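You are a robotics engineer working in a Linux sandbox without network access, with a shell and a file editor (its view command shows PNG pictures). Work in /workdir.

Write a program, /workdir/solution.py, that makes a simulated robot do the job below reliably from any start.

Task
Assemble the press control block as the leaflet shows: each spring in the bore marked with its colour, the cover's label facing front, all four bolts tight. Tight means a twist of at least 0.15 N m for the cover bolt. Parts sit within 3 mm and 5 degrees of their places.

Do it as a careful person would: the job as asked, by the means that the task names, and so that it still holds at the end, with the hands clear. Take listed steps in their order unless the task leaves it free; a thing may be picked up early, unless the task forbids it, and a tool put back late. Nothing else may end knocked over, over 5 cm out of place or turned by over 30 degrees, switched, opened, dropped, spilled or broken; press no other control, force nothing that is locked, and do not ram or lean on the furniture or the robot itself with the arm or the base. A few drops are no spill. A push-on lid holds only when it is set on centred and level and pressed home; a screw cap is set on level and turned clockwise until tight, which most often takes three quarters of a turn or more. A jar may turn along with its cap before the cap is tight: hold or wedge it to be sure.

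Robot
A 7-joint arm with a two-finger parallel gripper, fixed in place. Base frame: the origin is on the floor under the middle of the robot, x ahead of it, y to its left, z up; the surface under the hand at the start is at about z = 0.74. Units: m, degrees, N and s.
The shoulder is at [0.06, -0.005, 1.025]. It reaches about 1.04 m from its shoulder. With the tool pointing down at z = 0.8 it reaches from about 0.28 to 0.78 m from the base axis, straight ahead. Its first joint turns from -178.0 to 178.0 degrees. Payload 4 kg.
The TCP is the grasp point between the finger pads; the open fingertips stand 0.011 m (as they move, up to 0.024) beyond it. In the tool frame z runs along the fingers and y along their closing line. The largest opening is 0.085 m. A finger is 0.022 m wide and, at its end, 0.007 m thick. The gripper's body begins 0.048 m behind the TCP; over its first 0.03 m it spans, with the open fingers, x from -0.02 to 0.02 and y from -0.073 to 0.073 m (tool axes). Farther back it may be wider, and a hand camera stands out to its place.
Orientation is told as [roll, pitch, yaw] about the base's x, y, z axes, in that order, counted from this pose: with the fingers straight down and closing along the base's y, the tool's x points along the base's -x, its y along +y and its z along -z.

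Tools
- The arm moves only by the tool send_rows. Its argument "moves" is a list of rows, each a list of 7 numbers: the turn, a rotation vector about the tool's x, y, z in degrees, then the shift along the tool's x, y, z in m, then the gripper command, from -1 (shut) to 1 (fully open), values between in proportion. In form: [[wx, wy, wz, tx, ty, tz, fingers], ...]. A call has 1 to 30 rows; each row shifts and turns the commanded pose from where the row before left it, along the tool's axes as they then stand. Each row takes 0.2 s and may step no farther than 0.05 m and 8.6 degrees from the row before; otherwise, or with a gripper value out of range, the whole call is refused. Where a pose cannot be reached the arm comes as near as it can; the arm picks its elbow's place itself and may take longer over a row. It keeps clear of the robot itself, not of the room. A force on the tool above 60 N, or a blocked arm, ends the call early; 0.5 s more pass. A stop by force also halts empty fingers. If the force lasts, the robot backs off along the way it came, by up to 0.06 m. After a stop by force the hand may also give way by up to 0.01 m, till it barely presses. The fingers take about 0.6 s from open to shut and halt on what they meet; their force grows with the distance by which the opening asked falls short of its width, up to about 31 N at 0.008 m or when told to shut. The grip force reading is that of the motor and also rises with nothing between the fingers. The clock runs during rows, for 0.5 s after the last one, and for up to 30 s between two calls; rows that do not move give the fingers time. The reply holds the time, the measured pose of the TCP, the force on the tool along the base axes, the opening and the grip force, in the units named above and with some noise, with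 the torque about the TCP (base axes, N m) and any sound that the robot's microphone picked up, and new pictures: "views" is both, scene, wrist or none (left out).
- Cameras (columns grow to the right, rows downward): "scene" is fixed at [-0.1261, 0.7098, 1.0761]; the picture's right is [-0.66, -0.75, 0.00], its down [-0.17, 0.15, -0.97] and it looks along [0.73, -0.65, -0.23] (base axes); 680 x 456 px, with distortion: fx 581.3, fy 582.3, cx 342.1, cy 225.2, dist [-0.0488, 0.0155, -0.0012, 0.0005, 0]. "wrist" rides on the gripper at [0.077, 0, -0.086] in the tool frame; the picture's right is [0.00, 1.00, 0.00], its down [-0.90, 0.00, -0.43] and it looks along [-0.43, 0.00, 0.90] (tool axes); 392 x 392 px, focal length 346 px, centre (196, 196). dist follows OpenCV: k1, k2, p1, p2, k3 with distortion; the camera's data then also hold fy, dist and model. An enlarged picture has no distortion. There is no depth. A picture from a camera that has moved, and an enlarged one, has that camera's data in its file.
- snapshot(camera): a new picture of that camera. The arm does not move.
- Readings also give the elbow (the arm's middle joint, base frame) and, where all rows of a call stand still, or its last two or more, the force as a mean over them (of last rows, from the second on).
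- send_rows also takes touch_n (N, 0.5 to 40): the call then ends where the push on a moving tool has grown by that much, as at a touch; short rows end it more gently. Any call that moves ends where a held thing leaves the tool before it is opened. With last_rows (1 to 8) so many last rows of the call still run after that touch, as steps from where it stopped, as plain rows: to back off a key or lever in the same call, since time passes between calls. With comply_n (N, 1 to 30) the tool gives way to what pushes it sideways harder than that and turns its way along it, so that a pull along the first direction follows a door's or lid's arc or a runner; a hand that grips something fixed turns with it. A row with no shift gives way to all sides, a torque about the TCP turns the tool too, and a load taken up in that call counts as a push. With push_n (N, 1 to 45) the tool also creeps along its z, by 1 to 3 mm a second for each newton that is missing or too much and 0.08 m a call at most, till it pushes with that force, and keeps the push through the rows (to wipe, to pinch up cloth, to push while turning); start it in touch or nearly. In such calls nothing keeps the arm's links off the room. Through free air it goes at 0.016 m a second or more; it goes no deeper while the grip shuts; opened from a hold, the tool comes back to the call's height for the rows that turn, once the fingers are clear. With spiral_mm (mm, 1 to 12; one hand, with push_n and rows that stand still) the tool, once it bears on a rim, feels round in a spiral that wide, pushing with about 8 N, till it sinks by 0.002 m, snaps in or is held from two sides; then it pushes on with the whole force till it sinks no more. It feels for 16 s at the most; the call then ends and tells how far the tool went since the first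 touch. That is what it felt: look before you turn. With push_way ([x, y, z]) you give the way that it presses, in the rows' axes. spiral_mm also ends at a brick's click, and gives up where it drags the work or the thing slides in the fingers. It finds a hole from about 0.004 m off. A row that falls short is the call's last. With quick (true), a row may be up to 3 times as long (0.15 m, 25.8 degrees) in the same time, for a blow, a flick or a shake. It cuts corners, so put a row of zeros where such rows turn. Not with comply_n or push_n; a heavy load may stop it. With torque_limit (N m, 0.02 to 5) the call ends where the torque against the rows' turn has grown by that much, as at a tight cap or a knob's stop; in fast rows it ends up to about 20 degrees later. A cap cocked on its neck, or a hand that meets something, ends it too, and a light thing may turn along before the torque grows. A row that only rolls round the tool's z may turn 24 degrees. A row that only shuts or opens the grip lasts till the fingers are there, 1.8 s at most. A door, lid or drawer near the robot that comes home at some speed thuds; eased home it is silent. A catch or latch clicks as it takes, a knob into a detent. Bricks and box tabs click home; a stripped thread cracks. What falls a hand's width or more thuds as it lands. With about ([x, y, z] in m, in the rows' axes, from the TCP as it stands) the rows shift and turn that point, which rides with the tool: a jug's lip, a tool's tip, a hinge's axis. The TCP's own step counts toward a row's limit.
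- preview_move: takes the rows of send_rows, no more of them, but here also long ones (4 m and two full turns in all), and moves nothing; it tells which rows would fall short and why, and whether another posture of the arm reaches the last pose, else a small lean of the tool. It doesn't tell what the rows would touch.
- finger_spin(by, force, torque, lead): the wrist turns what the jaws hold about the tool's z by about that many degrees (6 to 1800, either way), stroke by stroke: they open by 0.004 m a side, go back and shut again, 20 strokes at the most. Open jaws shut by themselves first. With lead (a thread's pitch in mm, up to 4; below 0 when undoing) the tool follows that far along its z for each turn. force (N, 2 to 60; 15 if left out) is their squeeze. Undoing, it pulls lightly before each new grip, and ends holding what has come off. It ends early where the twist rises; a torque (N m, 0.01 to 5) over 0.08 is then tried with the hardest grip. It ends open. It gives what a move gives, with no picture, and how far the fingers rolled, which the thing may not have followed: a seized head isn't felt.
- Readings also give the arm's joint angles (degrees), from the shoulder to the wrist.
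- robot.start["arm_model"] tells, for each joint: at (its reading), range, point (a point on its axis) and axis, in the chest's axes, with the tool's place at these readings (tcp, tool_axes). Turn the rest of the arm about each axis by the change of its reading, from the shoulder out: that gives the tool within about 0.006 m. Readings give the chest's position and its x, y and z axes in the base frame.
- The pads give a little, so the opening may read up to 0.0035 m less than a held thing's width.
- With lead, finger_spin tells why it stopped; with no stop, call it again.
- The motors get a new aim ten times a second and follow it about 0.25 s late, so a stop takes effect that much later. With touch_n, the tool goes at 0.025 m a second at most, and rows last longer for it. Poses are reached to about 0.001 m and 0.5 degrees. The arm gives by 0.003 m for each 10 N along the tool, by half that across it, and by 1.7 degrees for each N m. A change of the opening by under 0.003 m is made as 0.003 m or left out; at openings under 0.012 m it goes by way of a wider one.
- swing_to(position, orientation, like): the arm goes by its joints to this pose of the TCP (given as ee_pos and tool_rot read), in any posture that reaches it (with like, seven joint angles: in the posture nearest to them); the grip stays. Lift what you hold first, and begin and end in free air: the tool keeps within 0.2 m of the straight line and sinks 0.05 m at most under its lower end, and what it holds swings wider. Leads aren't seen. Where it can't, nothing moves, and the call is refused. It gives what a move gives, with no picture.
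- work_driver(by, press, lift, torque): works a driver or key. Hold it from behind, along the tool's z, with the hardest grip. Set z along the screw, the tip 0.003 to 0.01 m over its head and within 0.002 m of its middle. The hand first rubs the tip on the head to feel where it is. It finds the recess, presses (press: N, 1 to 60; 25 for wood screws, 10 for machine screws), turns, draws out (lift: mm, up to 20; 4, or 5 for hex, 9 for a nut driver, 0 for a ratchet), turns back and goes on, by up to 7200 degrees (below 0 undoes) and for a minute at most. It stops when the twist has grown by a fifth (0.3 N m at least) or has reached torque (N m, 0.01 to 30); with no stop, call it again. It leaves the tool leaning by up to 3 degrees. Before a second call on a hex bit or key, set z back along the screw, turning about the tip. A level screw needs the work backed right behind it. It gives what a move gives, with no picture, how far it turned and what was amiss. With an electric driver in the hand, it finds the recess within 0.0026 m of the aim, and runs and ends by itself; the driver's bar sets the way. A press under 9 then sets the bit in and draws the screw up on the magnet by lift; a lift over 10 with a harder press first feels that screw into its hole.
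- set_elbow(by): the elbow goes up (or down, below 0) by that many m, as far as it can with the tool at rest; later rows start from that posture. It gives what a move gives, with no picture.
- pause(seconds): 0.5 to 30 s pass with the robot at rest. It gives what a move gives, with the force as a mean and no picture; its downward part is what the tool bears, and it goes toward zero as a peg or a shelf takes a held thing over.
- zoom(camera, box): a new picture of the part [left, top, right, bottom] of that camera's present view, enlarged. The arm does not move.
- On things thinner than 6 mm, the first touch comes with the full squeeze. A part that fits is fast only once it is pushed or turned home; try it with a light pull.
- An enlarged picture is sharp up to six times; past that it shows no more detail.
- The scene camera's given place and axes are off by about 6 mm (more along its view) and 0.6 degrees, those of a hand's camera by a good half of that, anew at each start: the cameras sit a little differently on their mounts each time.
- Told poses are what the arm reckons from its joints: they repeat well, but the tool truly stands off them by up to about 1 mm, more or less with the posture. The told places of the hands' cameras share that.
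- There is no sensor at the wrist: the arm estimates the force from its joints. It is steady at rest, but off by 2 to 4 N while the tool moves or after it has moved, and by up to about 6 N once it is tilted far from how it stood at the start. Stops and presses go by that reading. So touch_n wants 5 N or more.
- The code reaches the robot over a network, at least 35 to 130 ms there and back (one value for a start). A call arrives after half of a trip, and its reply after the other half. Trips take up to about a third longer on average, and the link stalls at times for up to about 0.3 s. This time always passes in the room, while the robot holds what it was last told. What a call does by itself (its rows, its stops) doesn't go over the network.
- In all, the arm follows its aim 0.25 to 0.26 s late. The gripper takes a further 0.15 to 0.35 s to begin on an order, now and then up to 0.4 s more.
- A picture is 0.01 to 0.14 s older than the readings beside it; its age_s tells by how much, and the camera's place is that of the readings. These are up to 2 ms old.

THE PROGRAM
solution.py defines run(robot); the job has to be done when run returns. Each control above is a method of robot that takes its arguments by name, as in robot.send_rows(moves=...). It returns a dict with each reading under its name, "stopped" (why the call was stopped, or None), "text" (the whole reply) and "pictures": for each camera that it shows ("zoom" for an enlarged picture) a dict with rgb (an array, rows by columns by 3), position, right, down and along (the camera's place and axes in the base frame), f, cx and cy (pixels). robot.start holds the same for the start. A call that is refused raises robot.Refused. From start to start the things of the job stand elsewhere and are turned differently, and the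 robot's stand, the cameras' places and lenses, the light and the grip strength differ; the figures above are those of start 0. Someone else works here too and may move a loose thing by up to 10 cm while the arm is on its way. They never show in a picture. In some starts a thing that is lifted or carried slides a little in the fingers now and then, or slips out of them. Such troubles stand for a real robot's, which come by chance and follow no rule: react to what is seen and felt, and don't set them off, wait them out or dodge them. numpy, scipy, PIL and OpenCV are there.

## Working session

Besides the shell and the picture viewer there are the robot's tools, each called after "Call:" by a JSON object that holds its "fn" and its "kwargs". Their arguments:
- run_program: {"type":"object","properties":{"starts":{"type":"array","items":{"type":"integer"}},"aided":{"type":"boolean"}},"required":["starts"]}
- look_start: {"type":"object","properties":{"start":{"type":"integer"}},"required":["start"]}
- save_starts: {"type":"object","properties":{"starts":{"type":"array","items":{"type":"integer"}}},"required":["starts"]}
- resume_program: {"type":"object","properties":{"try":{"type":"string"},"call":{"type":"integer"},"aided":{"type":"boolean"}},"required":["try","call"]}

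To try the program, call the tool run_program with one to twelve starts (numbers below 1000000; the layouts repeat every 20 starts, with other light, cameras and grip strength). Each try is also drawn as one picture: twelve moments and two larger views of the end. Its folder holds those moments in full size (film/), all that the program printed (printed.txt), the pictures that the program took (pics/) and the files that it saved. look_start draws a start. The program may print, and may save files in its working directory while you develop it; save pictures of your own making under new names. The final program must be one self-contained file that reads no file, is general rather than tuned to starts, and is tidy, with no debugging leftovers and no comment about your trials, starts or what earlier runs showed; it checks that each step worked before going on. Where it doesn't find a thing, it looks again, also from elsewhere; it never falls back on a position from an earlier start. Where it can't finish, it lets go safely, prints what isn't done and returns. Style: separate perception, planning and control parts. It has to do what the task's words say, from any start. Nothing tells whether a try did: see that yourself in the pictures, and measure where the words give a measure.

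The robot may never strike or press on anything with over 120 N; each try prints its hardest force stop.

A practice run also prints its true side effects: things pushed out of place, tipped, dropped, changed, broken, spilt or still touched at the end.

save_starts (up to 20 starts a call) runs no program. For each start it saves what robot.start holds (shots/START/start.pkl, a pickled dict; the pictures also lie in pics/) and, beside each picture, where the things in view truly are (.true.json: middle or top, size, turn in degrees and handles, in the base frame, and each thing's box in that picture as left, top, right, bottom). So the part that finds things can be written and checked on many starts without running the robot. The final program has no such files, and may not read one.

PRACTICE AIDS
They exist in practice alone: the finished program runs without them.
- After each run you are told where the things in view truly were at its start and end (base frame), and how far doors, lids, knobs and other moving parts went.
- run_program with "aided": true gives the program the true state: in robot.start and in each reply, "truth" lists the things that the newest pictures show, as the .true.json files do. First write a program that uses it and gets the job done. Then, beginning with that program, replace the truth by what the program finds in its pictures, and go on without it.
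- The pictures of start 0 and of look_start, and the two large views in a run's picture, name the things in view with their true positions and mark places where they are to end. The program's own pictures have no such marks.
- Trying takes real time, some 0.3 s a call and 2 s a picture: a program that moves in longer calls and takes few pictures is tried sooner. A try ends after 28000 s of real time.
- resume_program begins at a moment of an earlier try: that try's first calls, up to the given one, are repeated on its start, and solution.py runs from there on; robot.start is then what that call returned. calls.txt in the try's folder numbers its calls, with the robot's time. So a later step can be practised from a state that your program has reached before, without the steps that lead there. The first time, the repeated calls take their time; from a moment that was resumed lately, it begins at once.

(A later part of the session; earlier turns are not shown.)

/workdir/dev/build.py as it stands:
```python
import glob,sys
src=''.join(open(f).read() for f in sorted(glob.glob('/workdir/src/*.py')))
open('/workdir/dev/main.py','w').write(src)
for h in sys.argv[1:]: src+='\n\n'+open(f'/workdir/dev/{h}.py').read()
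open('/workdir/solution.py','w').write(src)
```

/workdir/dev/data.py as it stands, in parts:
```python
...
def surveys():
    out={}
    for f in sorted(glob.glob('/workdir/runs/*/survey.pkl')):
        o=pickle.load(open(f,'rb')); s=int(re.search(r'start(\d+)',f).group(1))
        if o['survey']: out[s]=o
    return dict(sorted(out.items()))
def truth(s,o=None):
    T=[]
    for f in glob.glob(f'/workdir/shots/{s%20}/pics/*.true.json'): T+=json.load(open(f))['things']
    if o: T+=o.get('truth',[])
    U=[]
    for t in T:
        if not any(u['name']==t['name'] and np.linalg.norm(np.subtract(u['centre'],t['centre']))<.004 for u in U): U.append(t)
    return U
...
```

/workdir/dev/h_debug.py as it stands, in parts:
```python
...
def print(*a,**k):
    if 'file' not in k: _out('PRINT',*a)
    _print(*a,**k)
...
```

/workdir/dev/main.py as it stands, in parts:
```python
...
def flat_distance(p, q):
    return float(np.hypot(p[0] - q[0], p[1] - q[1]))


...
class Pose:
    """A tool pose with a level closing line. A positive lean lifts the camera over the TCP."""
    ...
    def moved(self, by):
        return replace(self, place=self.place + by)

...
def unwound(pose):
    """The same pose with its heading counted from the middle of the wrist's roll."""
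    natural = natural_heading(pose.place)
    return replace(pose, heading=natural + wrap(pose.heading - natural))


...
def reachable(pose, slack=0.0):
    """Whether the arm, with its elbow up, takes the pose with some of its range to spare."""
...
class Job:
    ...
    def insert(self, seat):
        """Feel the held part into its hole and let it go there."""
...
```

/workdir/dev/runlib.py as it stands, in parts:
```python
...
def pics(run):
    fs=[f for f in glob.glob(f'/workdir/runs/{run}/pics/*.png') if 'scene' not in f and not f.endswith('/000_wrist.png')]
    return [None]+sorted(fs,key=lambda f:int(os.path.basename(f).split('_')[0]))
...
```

```bash
cd /workdir && cat src/b_view.py src/c_block.py
```

```text
# ======================================================================================
# Perception
# ======================================================================================

# Hues are told against the table's, as the logarithms of red and of blue over green.
GREY = np.array([0.24, 0.09])
PAINTS = {"green": (-0.72, -0.42), "red": (1.46, 0.0), "blue": (-0.26, 0.82), "brass": (0.6, -0.7)}


@dataclass
class Optics:
    """What is learnt about the hand camera: its mount's error and how it shows the table."""
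    mount: np.ndarray = field(default_factory=lambda: np.zeros(6))
    table_rgb: np.ndarray = field(default_factory=lambda: np.array([130.0, 160.0, 134.0]))


def table_colour(view):
    """The table's colour in the view; None if it shows too little of the table."""
    red, green, blue = cv2.split(cv2.GaussianBlur(view.rgb, (0, 0), 2))
    table = (green > 1.06 * red) & (green > 1.04 * blue) & (green > 60)
    return np.median(view.rgb[table], axis=0) if table.mean() > 0.1 else None


class View:
    """A picture of the hand camera, with the error of the camera's mount taken out."""

    def __init__(self, picture, opening, optics):
        self.table_rgb = optics.table_rgb
        self.shades = {}
        self.rgb = picture["rgb"].astype(np.float32)
        self.focal = float(picture["f"])
        self.centre = np.array([picture["cx"], picture["cy"]], float)
        self.opening = opening
        told = np.array([picture["right"], picture["down"], picture["along"]], float).T
        self.told_axes = Rotation.from_matrix(told).as_matrix()
        self.told_place = np.array(picture["position"], float)
        self.tool_axes = self.told_axes @ CAMERA_AXES.T
        self.tool_place = self.told_place - self.tool_axes @ CAMERA_PLACE
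        self.set_mount(optics.mount)

    def set_mount(self, mount):
        self.place = self.told_place + self.told_axes @ mount[:3]
        self.axes = self.told_axes @ Rotation.from_rotvec(mount[3:]).as_matrix()

    def project(self, points):
        seen = (points - self.place) @ self.axes
        return self.centre - 0.5 + self.focal * seen[..., :2] / np.maximum(seen[..., 2:], 1e-3)

    def on_level(self, pixels, z):
        """Where the pixels' rays meet the level plane at height z."""
        slope = (np.asarray(pixels, float) + 0.5 - self.centre) / self.focal
        rays = slope @ self.axes[:, :2].T + self.axes[:, 2]
        return self.place + rays * ((z - self.place[2]) / np.minimum(rays[..., 2:], -1e-3))

    def pixel_size(self, point):
        return float((point - self.place) @ self.axes[:, 2]) / self.focal

    def pick(self, image, pixels):
        """The image's values at the pixels; zero outside of it."""
        flat = pixels.reshape(-1, 2).astype(np.float32)
        count = len(flat)
        grid = np.resize(flat, (count // 1024 + 1, 1024, 2))
        values = cv2.remap(image, grid, None, cv2.INTER_LINEAR, borderValue=0)
        return values.reshape(-1, *image.shape[2:])[:count].reshape(
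            *pixels.shape[:-1], *image.shape[2:])

    def sample(self, image, points):
        return self.pick(image, self.project(points))

    def blot(self, mask, corners):
        """Clear from the mask what a convex body with these corners covers."""
        if np.min((corners - self.place) @ self.axes[:, 2]) > 0.01:
            cv2.fillConvexPoly(mask, cv2.convexHull(self.project(corners).round().astype(np.int32)), 0)

    @cached_property
    def clear(self):
        """One where the fingers don't hide the room."""
        mask = np.ones(self.rgb.shape[:2], np.float32)
        for corners in finger_corners(self.opening):
            self.blot(mask, self.tool_place + corners @ self.tool_axes.T)
        return mask

    @cached_property
    def gradients(self):
        smooth = cv2.GaussianBlur(np.sqrt(self.rgb + 8), (0, 0), 1.1)
        return [cv2.Sobel(smooth, cv2.CV_32F, *order, scale=1 / 8) for order in ((1, 0), (0, 1))]

    def edge_strength(self, pixels, normals):
        """How sharply the picture changes across the normals at the pixels."""
        along_x, along_y = (self.pick(image, pixels) for image in self.gradients)
        across = along_x * normals[..., :1] + along_y * normals[..., 1:]
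        beside = along_x * normals[..., 1:] - along_y * normals[..., :1]
        return np.maximum(np.linalg.norm(across, axis=-1) - np.linalg.norm(beside, axis=-1), 0)

    @cached_property
    def relative(self):
        """Red, green and blue as shares of the table's."""
        return ((cv2.GaussianBlur(self.rgb, (0, 0), 0.6) + 6) / (self.table_rgb + 6)).astype(np.float32)

    @cached_property
    def hue(self):
        return np.log(self.relative[..., ::2] / self.relative[..., 1:2])

    def paint(self, colour):
        way = np.subtract(PAINTS[colour], (0, 0) if colour == "green" else GREY)
        seen = self.hue - (PAINTS[colour] - way)
        share = seen @ way / (way @ way)
        aside = np.abs(seen @ (way[1], -way[0])) / (way @ way)
        return 2.5 * (share - np.maximum(aside - 0.15, 0) - 0.25)

    def shade(self, look):
        """From zero to one: how much each pixel shows of a paint, grey, white, dark or the table."""
        if look not in self.shades:
            if look in PAINTS:
                amount = self.paint(look)
            elif look == "grey":
                amount = 1.5 * self.hue[..., 0] / GREY[0] - 0.25
            elif look == "white":
                amount = np.minimum(self.shade("grey"), 4 * (self.relative[..., 0] - 0.9))
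            elif look == "dark":
                amount = np.minimum(2 * self.shade("grey"), 2.5 * (0.85 - self.relative.max(axis=-1)))
            else:
                amount = np.linalg.norm(self.hue - (-0.02, 0), axis=-1) < 0.14
            self.shades[look] = np.clip(amount, 0, 1).astype(np.float32)
        return self.shades[look]


# ---- Fitting outlines to edges ----

FAINT_EDGE = 0.12


@dataclass
class Outline:
    """Points on a thing's edges and the edges' directions there."""
    points: np.ndarray
    tangents: np.ndarray

    def __add__(self, other):
        return Outline(np.vstack([self.points, other.points]),
                       np.vstack([self.tangents, other.tangents]))

    def placed(self, origin, axes=np.eye(3)):
        return Outline(origin + self.points @ axes.T, self.tangents @ axes.T)

    def only(self, keep):
        return Outline(self.points[keep], self.tangents[keep])

    def seen_in(self, view):
        """The points' pixels and the edges' normals in the picture."""
        pixels = view.project(self.points)
        ahead = unit(view.project(self.points + 0.1 * MM * self.tangents) - pixels + 1e-9)
        return pixels, ahead[:, ::-1] * (1, -1)


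def arc(radius, centre=(0, 0, 0), middle=0.0, span=360.0, count=40):
    """A level arc around the bearing `middle`."""
    count = max(4, round(count * span / 360))
    angles = np.radians(middle + span * ((np.arange(count) + 0.5) / count - 0.5))
    cos, sin, zero = np.cos(angles), np.sin(angles), np.zeros(count)
    return Outline(np.asarray(centre) + radius * np.c_[cos, sin, zero], np.c_[-sin, cos, zero])


def line(start, end, count):
    points = np.linspace(start, end, count + 2)[1:-1]
    return Outline(points, np.tile(unit(np.subtract(end, start)), (count, 1)))


def joined(outlines):
    outlines = list(outlines)
    return sum(outlines[1:], outlines[0])


def edge_score(strength):
    return np.mean(strength / (strength + 2 * FAINT_EDGE), axis=-1)


def shift_scores(view, outline, shifts):
    """How well the outline lies on the picture's edges after each of the shifts."""
    _, normals = outline.seen_in(view)
    return np.concatenate(
        [edge_score(view.edge_strength(view.project(outline.points + some[:, None]), normals))
         for some in np.array_split(shifts, len(shifts) // 1000 + 1)])


def level_shifts(reach, step):
    ticks = np.arange(-reach, reach + step / 2, step)
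    x, y = np.meshgrid(ticks, ticks)
    return np.c_[x.ravel(), y.ravel(), np.zeros(x.size)][np.hypot(x, y).ravel() <= reach]


def nearest_edges(view, outline, reach):
    """For each point: its pixel, its normal, the way to the nearest edge and that edge's weight."""
    pixels, normals = outline.seen_in(view)
    offsets = np.arange(-reach - 0.5, reach + 0.6, 0.5)
    strength = view.edge_strength(pixels[:, None] + offsets[:, None] * normals[:, None],
                                  normals[:, None])
    before, middle, after = strength[:, :-2], strength[:, 1:-1], strength[:, 2:]
    peaks = np.where((middle >= before) & (middle > after), middle, 0)
    peaks = peaks / (peaks + FAINT_EDGE)
    rows = np.arange(len(pixels))
    best = np.argmax(peaks * np.exp(-0.5 * (offsets[1:-1] / reach) ** 2), axis=1)
    a, b, c = before[rows, best], middle[rows, best], after[rows, best]
    fine = np.clip(0.25 * (a - c) / np.minimum(a - 2 * b + c, -1e-6), -0.25, 0.25)
    return pixels, normals, offsets[1:-1][best] + fine, peaks[rows, best]


def share_on_edges(view, outline):
    _, _, offset, weight = nearest_edges(view, outline, 2.5)
    return np.mean((np.abs(offset) < 1.3) & (weight > 0.5))


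def fit_outline(views, outline_of, guess, spread):
    """Adjust the parameters of `outline_of` to the edges in the views.

    `spread` tells how far each parameter may be off. Returns the parameters and the share of
    the outline that lies on edges.
    """
    guess, spread = np.asarray(guess, float), np.asarray(spread, float)
    values = guess
    for reach in (4.0, 2.5, 1.5):
        found = [nearest_edges(view, outline_of(values), reach) for view in views]

        def misfit(scaled):
            points = outline_of(guess + scaled * spread).points
            gaps = [weight * (np.sum((view.project(points) - pixels) * normals, axis=1) - offset)
                    for view, (pixels, normals, offset, weight) in zip(views, found)]
            return np.concatenate(gaps + [0.5 * scaled])

        fit = least_squares(misfit, (values - guess) / spread, loss="cauchy", f_scale=0.25 * reach)
        values = guess + fit.x * spread
    return values, float(np.mean([share_on_edges(view, outline_of(values)) for view in views]))


def locate(view, outline, near, reach):
    """Find an outline that lies level within `reach` of `near`: its place and how well it fits."""
    step = max(1.5 * view.pixel_size(near), reach / 45)
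    shifts = level_shifts(reach, step)
    rough = near + shifts[np.argmax(shift_scores(view, outline.placed(near), shifts))]
    shift, share = fit_outline([view], lambda xy: outline.placed(rough + (*xy, 0)),
                               (0, 0), (MM, MM))
    return rough + (*shift, 0), share


# ---- The block and the camera's mount ----

@dataclass
class Block(Frame):
    """The block's frame, with the place along it of each colour's bore."""
    bore_y: dict

    @property
    def table(self):
        return float(self.origin[2] - BLOCK_SIZE[2])

    @property
    def solid(self):
        return Prism(self, tuple(BLOCK_SIZE[:2] / 2))

    def mark(self, colour):
        return self.point(MARK_X, self.bore_y[colour])


def find_marks(view, level, tolerance):
    """The round colour marks that could lie at this height, as (colour, place)."""
    marks = []
    for colour in COLOURS:
        mask = (view.shade(colour) * view.clear > 0.35).astype(np.uint8)
        for rim in cv2.findContours(mask, cv2.RETR_EXTERNAL, cv2.CHAIN_APPROX_NONE)[0]:
            rim = rim[:, 0]
            if len(rim) < 8 or rim.min() < 1 or rim.max() > len(mask) - 2:
                continue
            points = view.on_level(rim, level)
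            moments = cv2.moments((points[:, :2] - points[0, :2]).astype(np.float32) / MM)
            if moments["m00"] <= 0:
                continue
            place = points[0] + np.array([moments["m10"], moments["m01"], 0]) / moments["m00"] * MM
            pixel = view.pixel_size(place)
            radii = np.linalg.norm(points - place, axis=1) + pixel / 2
            if (abs(radii.mean() - MARK_RADIUS) < tolerance * MARK_RADIUS + pixel / 2
                    and radii.std() < 0.06 * MARK_RADIUS + 0.3 * pixel):
                marks.append((colour, place))
    return marks


def find_block(view, level):
    """The block, from its three marks in a row and the bores behind them; None if unseen."""
    marks = find_marks(view, level, tolerance=0.4)
    for first, middle, last in permutations(marks, 3):
        span = first[1] - last[1]
        if (len({first[0], middle[0], last[0]}) < 3
                or abs(np.linalg.norm(span) / (2 * BORE_PITCH) - 1) > 0.12
                or np.linalg.norm(last[1] + span / 2 - middle[1]) > 3 * MM):
            continue
        yaw = wrap(bearing(span) - 90)
        block = Block(middle[1] - turn_z(yaw) @ (MARK_X, 0, 0), yaw,
                      {first[0]: BORE_PITCH, middle[0]: 0.0, last[0]: -BORE_PITCH})
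        behind, before = (np.array([block.point(MARK_X + x, y) for y in np.linspace(-0.09, 0.09, 30)
                                    for x in side * np.array([0.012, 0.02, 0.05, 0.065])])
                          for side in (1, -1))
        table = view.shade("table")
        if view.sample(table, behind).mean() < 0.25 < view.sample(table, before).mean():
            return block
    return None


def sight_marks(view, block, reach):
    """Where the view shows the block's marks, if within `reach` of their places."""
    return {colour: locate(view, arc(MARK_RADIUS), place, MM)[0]
            for colour, place in find_marks(view, block.origin[2], tolerance=0.2)
            if flat_distance(place, block.mark(colour)) < reach}


def calibrate(views, block):
    """The camera's mount and the block's frame that agree with all sightings of the marks."""
    sightings = [(view, colour, view.project(place)) for view in views
                 for colour, place in sight_marks(view, block, reach=0.03).items()]
    if len({id(view) for view, _, _ in sightings}) < 0.7 * len(views):
        return None
    spread = np.array([5 * MM] * 3 + [0.008] * 3 + [0.03] * 3 + [5.0])

    def solution(scaled):
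        values = scaled * spread
        return values[:6], replace(block, origin=block.origin + values[6:9],
                                   yaw=block.yaw + values[9])

    def misfit(scaled):
        mount, placed = solution(scaled)
        for view in views:
            view.set_mount(mount)
        gaps = [(view.project(placed.mark(colour)) - pixel) * view.pixel_size(placed.mark(colour))
                for view, colour, pixel in sightings]
        return np.r_[np.ravel(gaps) / (0.3 * MM), scaled]

    fit = least_squares(misfit, np.zeros(10), loss="soft_l1", f_scale=2.0)
    if np.median(np.abs(fit.fun[:-10])) > 2.5:
        return None
    return solution(fit.x)
```

```bash
cd /workdir && cat dev/runlib.py dev/h_debug.py dev/embed.py | head -120; grep -n PIC runs/031_start29/trace.txt | cut -c1-260 | head -12; cat src/f_reach.py
```

```text
from data import *; import cv2, os
def pics(run):
    fs=[f for f in glob.glob(f'/workdir/runs/{run}/pics/*.png') if 'scene' not in f and not f.endswith('/000_wrist.png')]
    return [None]+sorted(fs,key=lambda f:int(os.path.basename(f).split('_')[0]))
def pic(f):
    p=json.load(open(f.replace('.png','.json'))); p['rgb']=cv2.imread(f)[...,::-1].copy(); return p
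import time as _time, traceback as _tb
_S={'truth':[],'t':0,'n':0,'t0':_time.time()}
_NAME={'cage':'valve cage','poppet':'hollow poppet','dowel':'dowel pin','orifice':'brass orifice','bolt':'cover bolt','tight bolt':'cover bolt','cover':'control cover',**{f'{c} spring':f'{c} poppet spring' for c in COLOURS}}
_log=open('trace.txt','w'); _q=open('joints.txt','w')
def _out(*a):
    print('%.0f p%d'%(_S['t'],_S['n']),*a,file=_log,flush=True)
def trace(*words,**values):
    extra=''
    if words[0] in('HAND','SEAT') and _S['truth']:
        T=[t for t in _S['truth'] if _NAME[words[1]] in t['name']]
        if T:
            top=values['top']/1000; t=min(T,key=lambda t:np.linalg.norm(t['centre']-top))
            L=next((k.length for k in (CAGE,POPPET,DOWEL,ORIFICE,BOLT,*SPRINGS.values()) if words[1].endswith(k.name)),.032)
            d=(np.array(t['centre'])+UP*L/2-top)@turn_z(values.get('heading',0))*1000
            extra='TRUE d=%s tilt=%s yaw=%s'%(np.round(d,1).tolist(),t.get('tilt'),t.get('yaw'))
    if words[0]=='EXAM' and _S['truth']:
        T=[t for t in _S['truth'] if _NAME[words[1]] in t['name']]
        if T:
            t=min(T,key=lambda t:np.linalg.norm(t['centre']-values.get('mid',values['near'])/1000))
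            extra='TRUE %s tilt=%s yaw=%s'%(t['centre'],t.get('tilt'),t.get('yaw'))
    _out(*words,*['%s=%s'%(k,np.round(np.array(v,float),2).tolist()) for k,v in values.items()],extra)
class _Spy:
    def __init__(s,r):
        s.r=r; s.start=dict(r.start); s.Refused=r.Refused
        if 'wrist' not in s.start.get('pictures',{}): s.start['pictures']=r.snapshot(camera='wrist')['pictures']
    def __getattr__(s,name):
        f=getattr(s.r,name)
        def call(**k):
            r=f(**k)
            if r.get('pictures'): _S['n']+=1; _S['truth']=r.get('truth') or []
            _S['t']=r.get('time',_S['t'])
            if 'joint angles' in r: _q.write('%.1f %s %s %s\n'%(_S['t'],name,r['ee_pos'],r['joint angles'])); _q.flush()
            if r.get('stopped') and ('as was asked' not in r['stopped'] or 'torque_limit' in k): _out('STOP',name,r['stopped'],r.get('ee_pos'),r.get('grip_width'))
            for key in r:
                if 'sound' in key or 'heard' in key: _out('SOUND',key,r[key])
            return r
        return call
import pickle as _pk
_identify=identify; _ex=[]
def _pic(v): return dict(rgb=v.rgb.astype(np.uint8),f=v.focal,cx=v.centre[0],cy=v.centre[1],position=v.told_place,right=v.told_axes[:,0],down=v.told_axes[:,1],along=v.told_axes[:,2])
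def _plain(b):
    P=lambda s:(s.frame.origin,s.frame.yaw,s.half,s.radius)
    return dict(block=(b.block.origin,b.block.yaw,b.block.bore_y),leaflet=b.leaflet and (b.leaflet.frame.origin,b.leaflet.frame.yaw),cover=b.cover and (b.cover.origin,b.cover.yaw),racks=[P(s) for s in b.racks],key=[P(s) for s in b.key],parts=[(p.kind.name,p.top,p.axis) for p in b.parts],filled=[(s.kind.name,s.hole) for s in b.filled],covered=b.covered,free=b.free)
def identify(views,bench,kind,near):
    _ex.append(dict(views=[(_pic(v),v.opening) for v in views],optics=(_S['arm'].optics.mount,_S['arm'].optics.table_rgb),bench=_plain(bench),kind=kind.name,near=near,truth=_S['truth'],t=_S['t']))
    _pk.dump(_ex,open('exam.pkl','wb'))
    return _identify(views,bench,kind,near)
_init=Arm.__init__
def _init2(self,robot): _init(self,robot); _S['arm']=self
Arm.__init__=_init2
_attempt=Job.attempt; _states=[]
def _attempt2(self,name,*a):
    if self.bench:
        _states.append(dict(name=name,t=_S['t'],optics=(self.arm.optics.mount,self.arm.optics.table_rgb),bench=_plain(self.bench),bias=self.arm.bias))
        _pk.dump(_states,open('states.pkl','wb'))
    _out('STEP',name)
    return _attempt(self,name,*a)
Job.attempt=_attempt2
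_run=run
_print=print
def print(*a,**k):
    if 'file' not in k: _out('PRINT',*a)
    _print(*a,**k)
def run(robot):
    try: _run(_Spy(robot))
    except Exception: _print(_tb.format_exc()[-900:]); _out(_tb.format_exc())
    _print('sim %.0f real %.0f pics %d'%(_S['t'],_time.time()-_S['t0'],_S['n']))
"""python3 embed.py RUN STEPNAME -> dev/h_state.py with STATE literal"""
import sys,pickle,base64,zlib
e=[s for s in pickle.load(open(f'/workdir/runs/{sys.argv[1]}/states.pkl','rb')) if s['name']==sys.argv[2]][0]
print(e['t'])
s=base64.b64encode(zlib.compress(pickle.dumps(e))).decode()
open('/workdir/dev/h_state.py','w').write(f'''
import base64 as _b64, zlib as _z
STATE=_pk.loads(_z.decompress(_b64.b64decode("{s}")))
KINDS={{k.name:k for k in PARTS_LIST}}
def bench_of(d):
    P=lambda s:Prism(Frame(s[0],s[1]),s[2],s[3])
    return Bench(Block(*d['block']),d['leaflet'] and Leaflet(Frame(*d['leaflet'])),d['cover'] and Frame(*d['cover']),[P(s) for s in d['racks']],[P(s) for s in d['key']],[Part(KINDS[n],t,a) for n,t,a in d['parts']],d['free'],[Seat(KINDS[n],h,'') for n,h in d['filled']],d['covered'])
def resumed(robot):
    job=Job(robot); job.arm.optics=Optics(*STATE['optics']); job.bench=bench_of(STATE['bench']); job.arm.bias=STATE['bias']; job.arm.note(job.arm.reply)
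    return job
''')
6:648 p2 PIC pre bolt ([0.648, 0.082, 0.809], 62.0, 0) key ([0.585, -0.41, 0.785], -90.0, 0) at=[585.55, -409.74, 869.27] h=179.9 
8:654 p3 PIC held bolt ([0.648, 0.082, 0.809], 62.0, 0) key ([0.586, -0.409, 0.785], -90.0, 0) at=[584.59, -409.49, 820.36] h=180.2 
9:656 p4 PIC out bolt ([0.648, 0.082, 0.809], 62.0, 0) key ([0.586, -0.408, 0.827], -90.0, 0) at=[585.2, -408.57, 862.73] h=179.8 
11:662 p5 PIC hover bolt ([0.648, 0.082, 0.809], 62.0, 0) key ([0.649, 0.083, 0.893], -42.0, 1) at=[648.25, 82.4, 928.91] h=228.2 
13:675 p6 PIC pecked bolt ([0.648, 0.082, 0.809], 62.0, 0) key ([0.65, 0.083, 0.875], -126.0, 1) at=[648.57, 83.45, 909.87] h=143.91 
16:689 p7 PIC pecked bolt ([0.648, 0.082, 0.809], 59.0, 0) key ([0.648, 0.082, 0.87], -98.0, 1) at=[647.28, 82.53, 904.97] h=172.2 
17:693 p8 PIC undone bolt ([0.648, 0.082, 0.809], 129.0, 0) key ([0.648, 0.083, 0.87], -14.0, 1) at=[647.33, 82.31, 905.2] h=256.0 
19:714 p9 PIC done bolt ([0.648, 0.082, 0.809], 62.0, 0) key ([0.648, 0.082, 0.87], -97.0, 0) at=[647.04, 82.63, 904.92] h=172.6 
20:718 p10 PIC undone bolt ([0.648, 0.082, 0.809], 129.0, 0) key ([0.648, 0.083, 0.87], -14.0, 0) at=[647.63, 82.02, 905.3] h=255.9 
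22:739 p11 PIC done bolt ([0.648, 0.082, 0.809], 61.0, 0) key ([0.648, 0.082, 0.87], -97.0, 0) at=[647.0, 82.64, 904.94] h=172.4 
23:743 p12 PIC undone bolt ([0.648, 0.082, 0.809], 129.0, 0) key ([0.648, 0.083, 0.87], -14.0, 0) at=[647.64, 82.06, 905.31] h=256.2 
25:764 p13 PIC done bolt ([0.648, 0.082, 0.809], 62.0, 0) key ([0.648, 0.082, 0.87], -97.0, 0) at=[646.99, 82.58, 904.9] h=172.7 
# ======================================================================================
# Planning
# ======================================================================================

SHOULDER = np.array([0.06, 0.0, 1.025])
UPPER_ARM, FOREARM, WRIST_TO_TCP = 0.4208, 0.3143, 0.3095
LONGEST_STRETCH = 0.715
STEEPEST_UPPER_ARM = 80.0   # nearer to upright, the shoulder may swing round to its stop
WRIST_BEND_RANGE = 14.0, 110.0
FOREARM_TWIST_LIMIT, WRIST_ROLL_LIMIT = 92.0, 140.0
NADIR_LEAN = 25.4


def natural_heading(place):
    """The heading with the wrist in the middle of its roll and the camera on the far side."""
    return bearing(place - SHOULDER) + 180.0


def unwound(pose):
    """The same pose with its heading counted from the middle of the wrist's roll."""
    natural = natural_heading(pose.place)
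    return replace(pose, heading=natural + wrap(pose.heading - natural))


def wrist_of(pose):
    """Where the wrist is from the shoulder, and the level normal of the plane through both."""
    wrist = pose.place - WRIST_TO_TCP * pose.axes[:, 2] - SHOULDER
    return wrist, unit(np.array([-wrist[1], wrist[0], 0.0]))


def reachable(pose, slack=0.0):
    """Whether the arm, with its elbow up, takes the pose with some of its range to spare."""
    wrist, normal = wrist_of(pose)
    stretch, radius = np.linalg.norm(wrist), np.hypot(*wrist[:2])
    if not (0.3 < stretch < LONGEST_STRETCH + slack and radius > 0.14):
        return False
    rise = np.arcsin(wrist[2] / stretch) + np.arccos(
        (UPPER_ARM ** 2 + stretch ** 2 - FOREARM ** 2) / (2 * UPPER_ARM * stretch))
    forearm = unit(wrist - UPPER_ARM * np.r_[np.cos(rise) * wrist[:2] / radius, np.sin(rise)])
    ahead, aside, under = np.array([forearm, normal, np.cross(normal, forearm)]) @ pose.axes[:, 2]
    rise, bend, twist = np.degrees([rise, np.arccos(np.clip(ahead, -1, 1)), np.arctan2(aside, under)])
    return (rise < STEEPEST_UPPER_ARM and WRIST_BEND_RANGE[0] < bend < WRIST_BEND_RANGE[1]
            and abs(twist) < FOREARM_TWIST_LIMIT)


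def viewpoint(target, distance, heading, lean):
    """The pose from which the camera looks straight at the target from that distance."""
    axes = Pose(target, heading, lean).axes
    return Pose(target - axes @ (CAMERA_PLACE + distance * CAMERA_ALONG), heading, lean)


def overview(target, height):
    """The most upright view of the target, from that height over it, that the arm reaches."""
    for lean in NADIR_LEAN + np.array(sorted(range(-39, 50, 3), key=abs)):
        distance = height / np.cos(np.radians(lean - NADIR_LEAN))
        pose = viewpoint(target, distance, natural_heading(target), lean)
        if reachable(pose):
            return pose
    return None


def search_poses():
    """High views over the whole bench, from its middle outward."""
    targets = [SHOULDER * (1, 1, 0) + turn_z(angle) @ (radius, 0, NOMINAL_TABLE)
               for radius in (0.52, 0.72) for angle in (10, 45, -25, 80, -60)]
    return [pose for pose in (overview(target, 0.52) for target in targets) if pose]


def calibration_poses(block):
    """Views of the block's marks from all sides."""
    target = block.point(MARK_X, 0)
    poses = [viewpoint(target, distance, natural_heading(target) + twist, lean)
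             for twist, lean, distance in ((0, 22, 0.27), (-45, 15, 0.3), (-90, 35, 0.22),
                                           (-90, 0, 0.22), (0, 0, 0.24), (45, 15, 0.3),
                                           (90, 0, 0.22), (90, 35, 0.22))]
    return [pose for pose in poses if reachable(pose)]


def survey_poses(block):
    """Overlapping views of the table all round the block."""
    lanes = np.linspace(0.43, -0.43, 6)
    spots = [(-0.13, y) for y in lanes] + [(0.11, y) for y in lanes[::-1]]
    poses = [overview(block.point(x, y, -BLOCK_SIZE[2]), 0.43) for x, y in spots]
    return [pose for pose in poses if pose]
```

```bash
cd /workdir/dev && cat > /tmp/k.py <<'E'
import sys; sys.path.insert(0,'/workdir/dev')
from runlib import *
P=pics('031_start29')
print(len(P))
ims=[cv2.imread(P[i]) for i in (2,3,4,5,7,len(P)-2)]
cv2.imwrite('t.png',np.vstack([np.hstack(ims[:3]),np.hstack(ims[3:])]))
E
python3 /tmp/k.py; cat data.py; grep -n "curve" ../runs/031_start29/trace.txt | cut -c1-700
```

```text
27
import sys,glob,pickle,json,re; sys.path.insert(0,'/workdir/dev')
import numpy as np
def surveys():
    out={}
    for f in sorted(glob.glob('/workdir/runs/*/survey.pkl')):
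        o=pickle.load(open(f,'rb')); s=int(re.search(r'start(\d+)',f).group(1))
        if o['survey']: out[s]=o
    return dict(sorted(out.items()))
def truth(s,o=None):
    T=[]
    for f in glob.glob(f'/workdir/shots/{s%20}/pics/*.true.json'): T+=json.load(open(f))['things']
    if o: T+=o.get('truth',[])
    U=[]
    for t in T:
        if not any(u['name']==t['name'] and np.linalg.norm(np.subtract(u['centre'],t['centre']))<.004 for u in U): U.append(t)
    return U
def load(o):
    import main as m
    op=m.Optics(); v=m.View(*o['search'][-1],op); op.table_rgb=m.table_colour(v)
    b=m.find_block(m.View(*o['search'][-1],op),.796)
    cs=[m.View(p,w,op) for p,w in o['cal']]
    op.mount,b=m.calibrate(cs,b)
    return op,b,[m.View(p,w,op) for p,w in o['survey']],cs
18:714 p8 curve [(253.1, -0.08), (250.0, 0.16), (247.1, -0.04), (244.3, -0.09), (241.0, 0.0), (238.2, 0.06), (235.1, -0.07), (232.2, 0.0), (229.2, 0.01), (226.2, -0.05), (223.4, -0.01), (220.1, 0.13), (217.1, 0.0), (214.2, -0.1), (211.2, -0.22), (208.3, 0.03), (205.2, 0.03), (202.4, 0.16), (199.4, -0.01), (196.1, -0.02), (193.2, 0.03), (190.0, -0.08), (187.1, 0.02), (184.2, 0.04), (181.4, 0.0), (178.1, 0.14), (175.4, 0.4), (172.6, 0.29)] 
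21:739 p10 curve [(253.2, 0.04), (250.1, 0.04), (247.2, 0.02), (244.3, 0.16), (241.1, -0.02), (238.3, 0.06), (235.3, -0.2), (232.1, 0.01), (228.9, 0.03), (226.3, -0.12), (223.0, -0.08), (220.2, -0.04), (217.1, -0.03), (214.0, -0.03), (211.4, 0.07), (208.1, 0.13), (205.1, -0.06), (202.1, 0.09), (199.2, 0.11), (196.1, -0.02), (193.3, -0.17), (190.1, 0.01), (187.1, -0.03), (184.3, 0.06), (181.3, 0.28), (178.4, 0.2), (175.6, 0.07), (172.4, 0.03)] 
24:764 p12 curve [(253.3, -0.07), (250.1, 0.1), (247.2, -0.19), (244.1, 0.09), (241.4, 0.05), (238.3, -0.05), (235.1, 0.24), (232.3, 0.13), (228.9, 0.09), (226.1, 0.09), (223.3, -0.07), (220.3, -0.09), (217.0, 0.02), (214.0, -0.04), (211.3, -0.2), (208.0, 0.09), (205.4, -0.05), (202.2, 0.05), (199.1, 0.08), (196.1, 0.07), (193.3, -0.02), (190.2, 0.01), (187.2, 0.14), (184.4, 0.08), (181.3, 0.17), (178.2, 0.19), (175.6, 0.33), (172.7, 0.41)] 
```

View /workdir/dev/t.png

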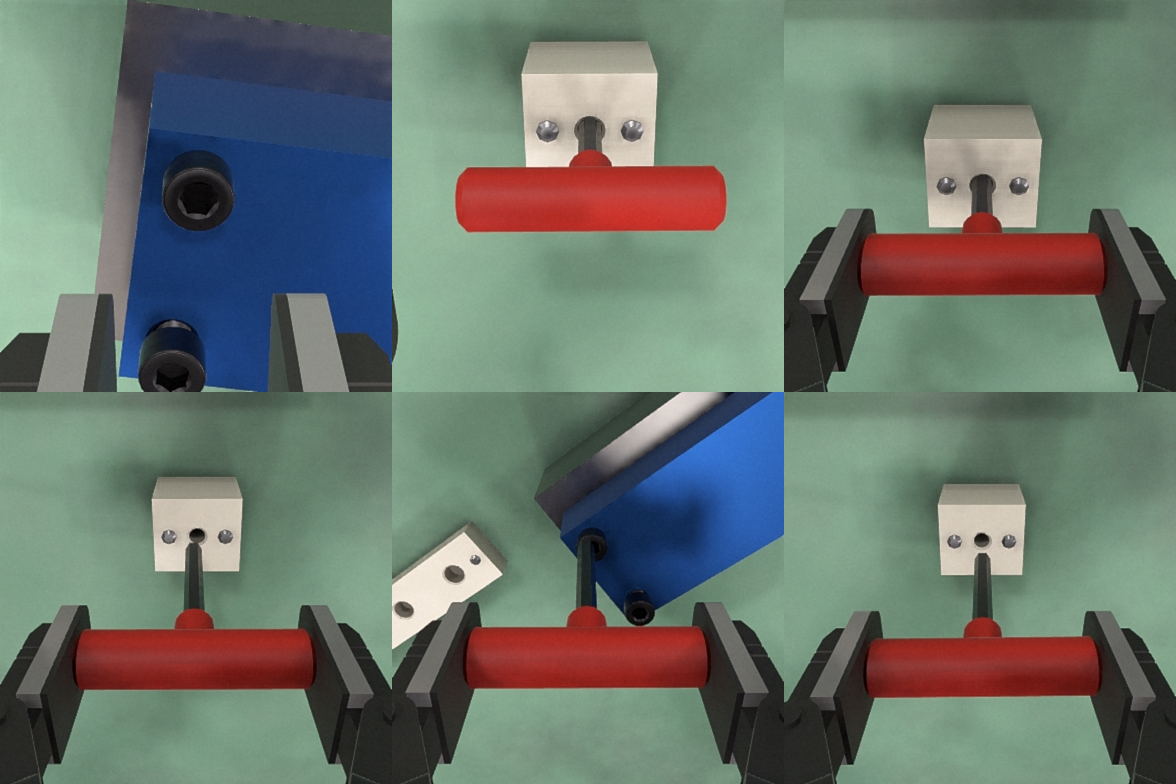

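```bash
cd /workdir && for s in 32 34 29 20; do echo == $s; grep -E "spin|stroke|SEAT bolt|STEP tight" runs/027_start$s/trace.txt | grep -v STOP | sed -n '5,24p' | sed -E 's/ f=\[.*//; s/ at=\[.*//; s/top=\[[^]]*\]//' | cut -c1-170; done
```

```text
== 32
582 p75 STEP tightening bolt 1
588 p76 SEAT bolt  TRUE d=[-35.4, 2.2, 4.8] tilt=0 yaw=59.0
607 p76 stroke False turned=300.2 t0=-0.12 t1=0.07
622 p76 stroke False turned=299.9 t0=-0.05 t1=-0.05
637 p76 stroke False turned=300.6 t0=0.04 t1=0.11
650 p76 stroke False turned=300.1 t0=0.04 t1=0.1
662 p76 stroke True turned=219.5 t0=0.02 t1=0.06
679 p76 spin the twist at the wrist rose to the torque asked for by=600.0
685 p76 stroke True turned=11.6 t0=-0.11 t1=0.12
688 p77 SEAT bolt  TRUE d=[-37.0, 1.2, 4.8] tilt=0 yaw=59.0
688 p77 STEP tightening bolt 2
692 p78 SEAT bolt  TRUE d=[-0.0, 2.4, 4.8] tilt=0 yaw=-112.0
707 p78 stroke False turned=299.9 t0=0.0 t1=0.08
725 p78 stroke False turned=300.1 t0=-0.07 t1=0.13
739 p78 stroke False turned=300.1 t0=-0.05 t1=0.03
752 p78 stroke False turned=300.4 t0=0.03 t1=0.21
764 p78 stroke True turned=243.9 t0=-0.04 t1=-0.04
784 p78 spin the twist at the wrist rose to the torque asked for by=600.0
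790 p78 stroke False turned=24.3 t0=0.06 t1=-0.19
793 p79 SEAT bolt  TRUE d=[-0.8, 1.4, -0.2] tilt=0 yaw=-127.0
== 34
566 p75 STEP tightening bolt 1
572 p76 SEAT bolt  TRUE d=[-36.6, -0.7, 4.7] tilt=0 yaw=66.0
588 p76 stroke False turned=300.4 t0=0.08 t1=0.04
601 p76 stroke False turned=300.5 t0=0.02 t1=0.12
616 p76 stroke False turned=300.3 t0=0.14 t1=0.07
633 p76 stroke False turned=300.3 t0=0.06 t1=0.11
648 p76 stroke True turned=281.7 t0=0.07 t1=0.01
664 p76 spin the twist at the wrist rose to the torque asked for by=600.0
668 p76 stroke True turned=7.7 t0=0.22 t1=0.17
671 p77 SEAT bolt  TRUE d=[-36.7, -0.6, 4.7] tilt=0 yaw=66.0
671 p77 STEP tightening bolt 2
677 p78 SEAT bolt  TRUE d=[-0.9, -0.7, 4.7] tilt=0 yaw=61.0
693 p78 stroke False turned=300.2 t0=0.19 t1=0.18
710 p78 stroke False turned=300.1 t0=0.14 t1=0.24
726 p78 stroke False turned=300.1 t0=0.04 t1=0.09
741 p78 stroke False turned=300.5 t0=0.19 t1=0.2
756 p78 stroke True turned=281.9 t0=0.15 t1=0.15
771 p78 spin the twist at the wrist rose to the torque asked for by=600.0
777 p78 stroke False turned=23.8 t0=0.13 t1=0.37
781 p79 SEAT bolt  TRUE d=[-0.9, -0.5, -0.3] tilt=0 yaw=34.0
== 29
554 p73 STEP tightening bolt 1
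560 p74 SEAT bolt  TRUE d=[0.1, -0.9, 4.4] tilt=0 yaw=70.0
575 p74 stroke False turned=299.9 t0=-0.08 t1=0.05
591 p74 stroke False turned=300.5 t0=0.01 t1=-0.11
609 p74 stroke False turned=300.2 t0=-0.11 t1=0.14
622 p74 stroke False turned=300.2 t0=0.1 t1=0.08
638 p74 stroke False turned=300.3 t0=0.14 t1=0.04
651 p74 stroke False turned=300.6 t0=0.12 t1=-0.03
704 p74 spin None by=600.0
767 p74 spin the twist at the wrist rose to the torque asked for by=600.0
772 p74 stroke False turned=24.0 t0=0.21 t1=0.04
774 p75 SEAT bolt  TRUE d=[0.2, -0.4, -0.6] tilt=0 yaw=58.0
774 p75 STEP tightening bolt 2
779 p76 SEAT bolt  TRUE d=[-0.3, -0.8, 4.4] tilt=0 yaw=-115.0
791 p76 stroke False turned=299.9 t0=0.0 t1=0.04
807 p76 stroke False turned=300.0 t0=-0.03 t1=0.05
822 p76 stroke False turned=299.9 t0=0.04 t1=-0.06
836 p76 stroke False turned=300.4 t0=0.03 t1=-0.07
852 p76 stroke False turned=300.3 t0=-0.04 t1=-0.01
870 p76 stroke True turned=299.8 t0=-0.01 t1=0.31
== 20
1002 p142 STEP tightening bolt 1
1008 p143 SEAT bolt  TRUE d=[-36.0, -0.3, 4.4] tilt=0 yaw=10.0
1025 p143 stroke False turned=300.3 t0=0.07 t1=0.01
1042 p143 stroke False turned=300.1 t0=0.04 t1=0.14
1056 p143 stroke False turned=300.1 t0=0.04 t1=0.03
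1073 p143 stroke False turned=300.2 t0=0.1 t1=0.12
1090 p143 stroke False turned=300.3 t0=-0.02 t1=0.07
1104 p143 stroke False turned=300.0 t0=0.07 t1=0.14
1175 p143 spin None by=600.0
1240 p143 spin None by=600.0
1299 p143 spin the twist at the wrist rose to the torque asked for by=600.0
1305 p143 stroke False turned=24.0 t0=-0.03 t1=0.15
1308 p144 SEAT bolt  TRUE d=[-36.6, -0.5, 4.4] tilt=0 yaw=10.0
1308 p144 STEP tightening bolt 2
1314 p145 SEAT bolt  TRUE d=[-0.6, -0.1, 4.4] tilt=0 yaw=51.0
1331 p145 stroke False turned=300.1 t0=0.0 t1=0.01
1348 p145 stroke False turned=300.0 t0=0.03 t1=0.1
1364 p145 stroke False turned=300.4 t0=-0.03 t1=0.1
1381 p145 stroke False turned=299.8 t0=-0.02 t1=0.11
1396 p145 stroke False turned=300.3 t0=0.2 t1=-0.05
```

```bash
cd /workdir/dev && cat check_plan.py | head -30; python3 build.py >/dev/null; cat > /tmp/k2.py <<'E'
import sys; sys.path.insert(0,'/workdir/dev')
from data import *
import main as m, pickle
for s,o in surveys().items():
    T=truth(s,o); k=[t for t in T if 'key' in t['name'] and 'stand' not in t['name']]
    b=[t for t in T if 'block' in t['name']][0]
    if not k: print(s,'none'); continue
    c=np.array(k[0]['centre']); c[2]=.816
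    out=[]
    for lean in (0,10,20):
        for h in (k[0]['yaw']+90,k[0]['yaw']-90):
            p=m.unwound(m.Pose(c,h,lean)); out.append(int(m.reachable(p) and m.reachable(p.moved(m.UP*.05))))
    print(s,np.round(c,3),k[0]['yaw'],b['yaw'],round(m.flat_distance(c,m.SHOULDER),3),round(m.flat_distance(b['centre'],m.SHOULDER),3),out)
E
python3 /tmp/k2.py
```

```text
from exam import *; from main import *; import time
for s,d in pickle.load(open('benches.pkl','rb')).items():
    if len(sys.argv)>1 and str(s) not in sys.argv[1:]: continue
    bench=bench_of(d); b=bench.block; out=[]; t0=time.time(); worst=1
    out.append('sv%d cal%d'%(len(survey_poses(b)),len(with_room(bench,calibration_poses(b),hand_spheres(.085)))))
    for seat in assembly_seats(b)+[None]+bolt_seats():
        if seat is None:
            p=plan_cover(bench); out.append('C%d/%d/%d/v%d'%(p[0].lean,p[1],p[2]*1000,len(side_views(bench,bench.cover))) if p else 'NOCOVER'); bench.cover=None; bench.covered=True; continue
        p=plan_transfer(bench,seat,[q for q in bench.parts if q.kind is seat.kind])
        if not p: out.append('FAIL'+seat.kind.name); continue
        part,h,grip=p; pl=plan_placing(bench,seat,grip); bench.parts.remove(part); w=2*seat.kind.radius
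        take=grip.pose(part.top,h); room=clearance([take],hand_spheres(w+.008),bench.solids(),b.table)[0]
        sp=np.vstack([hand_spheres(w),Grasp(take,w,part.spheres).held_spheres])
        r=plan_route(bench,take,grip.pose(seat.hover(b),pl[0]),sp); rr=clearance(r[:-1],sp,bench.solids(),b.table).min() if r[:-1] else 1; worst=min(worst,rr)
        out.append('%d%s%s%s%s'%(grip.lean,(lambda a:'a%d'%round(a*1000) if abs(a)>.001 else '')(grip.offset[0]-top_grip(w,seat.kind.grip_depth,grip.lean).offset[0]),'!%d'%(room*1000) if room<.006 else '','d%d'%(pl[1]*1000) if pl[1]>.013 else '','U' if not all(reachable(q,.008) for q in r) else ''))
        bench.filled.append(seat)
    print(s,'%.0fs'%(time.time()-t0),'%.0f'%(worst*1000),*out)Traceback (most recent call last):
  File "/tmp/k2.py", line 6, in <module>
    b=[t for t in T if 'block' in t['name']][0]
      ~~~~~~~~~~~~~~~~~~~~~~~~~~~~~~~~~~~~~~^^^
IndexError: list index out of range
```

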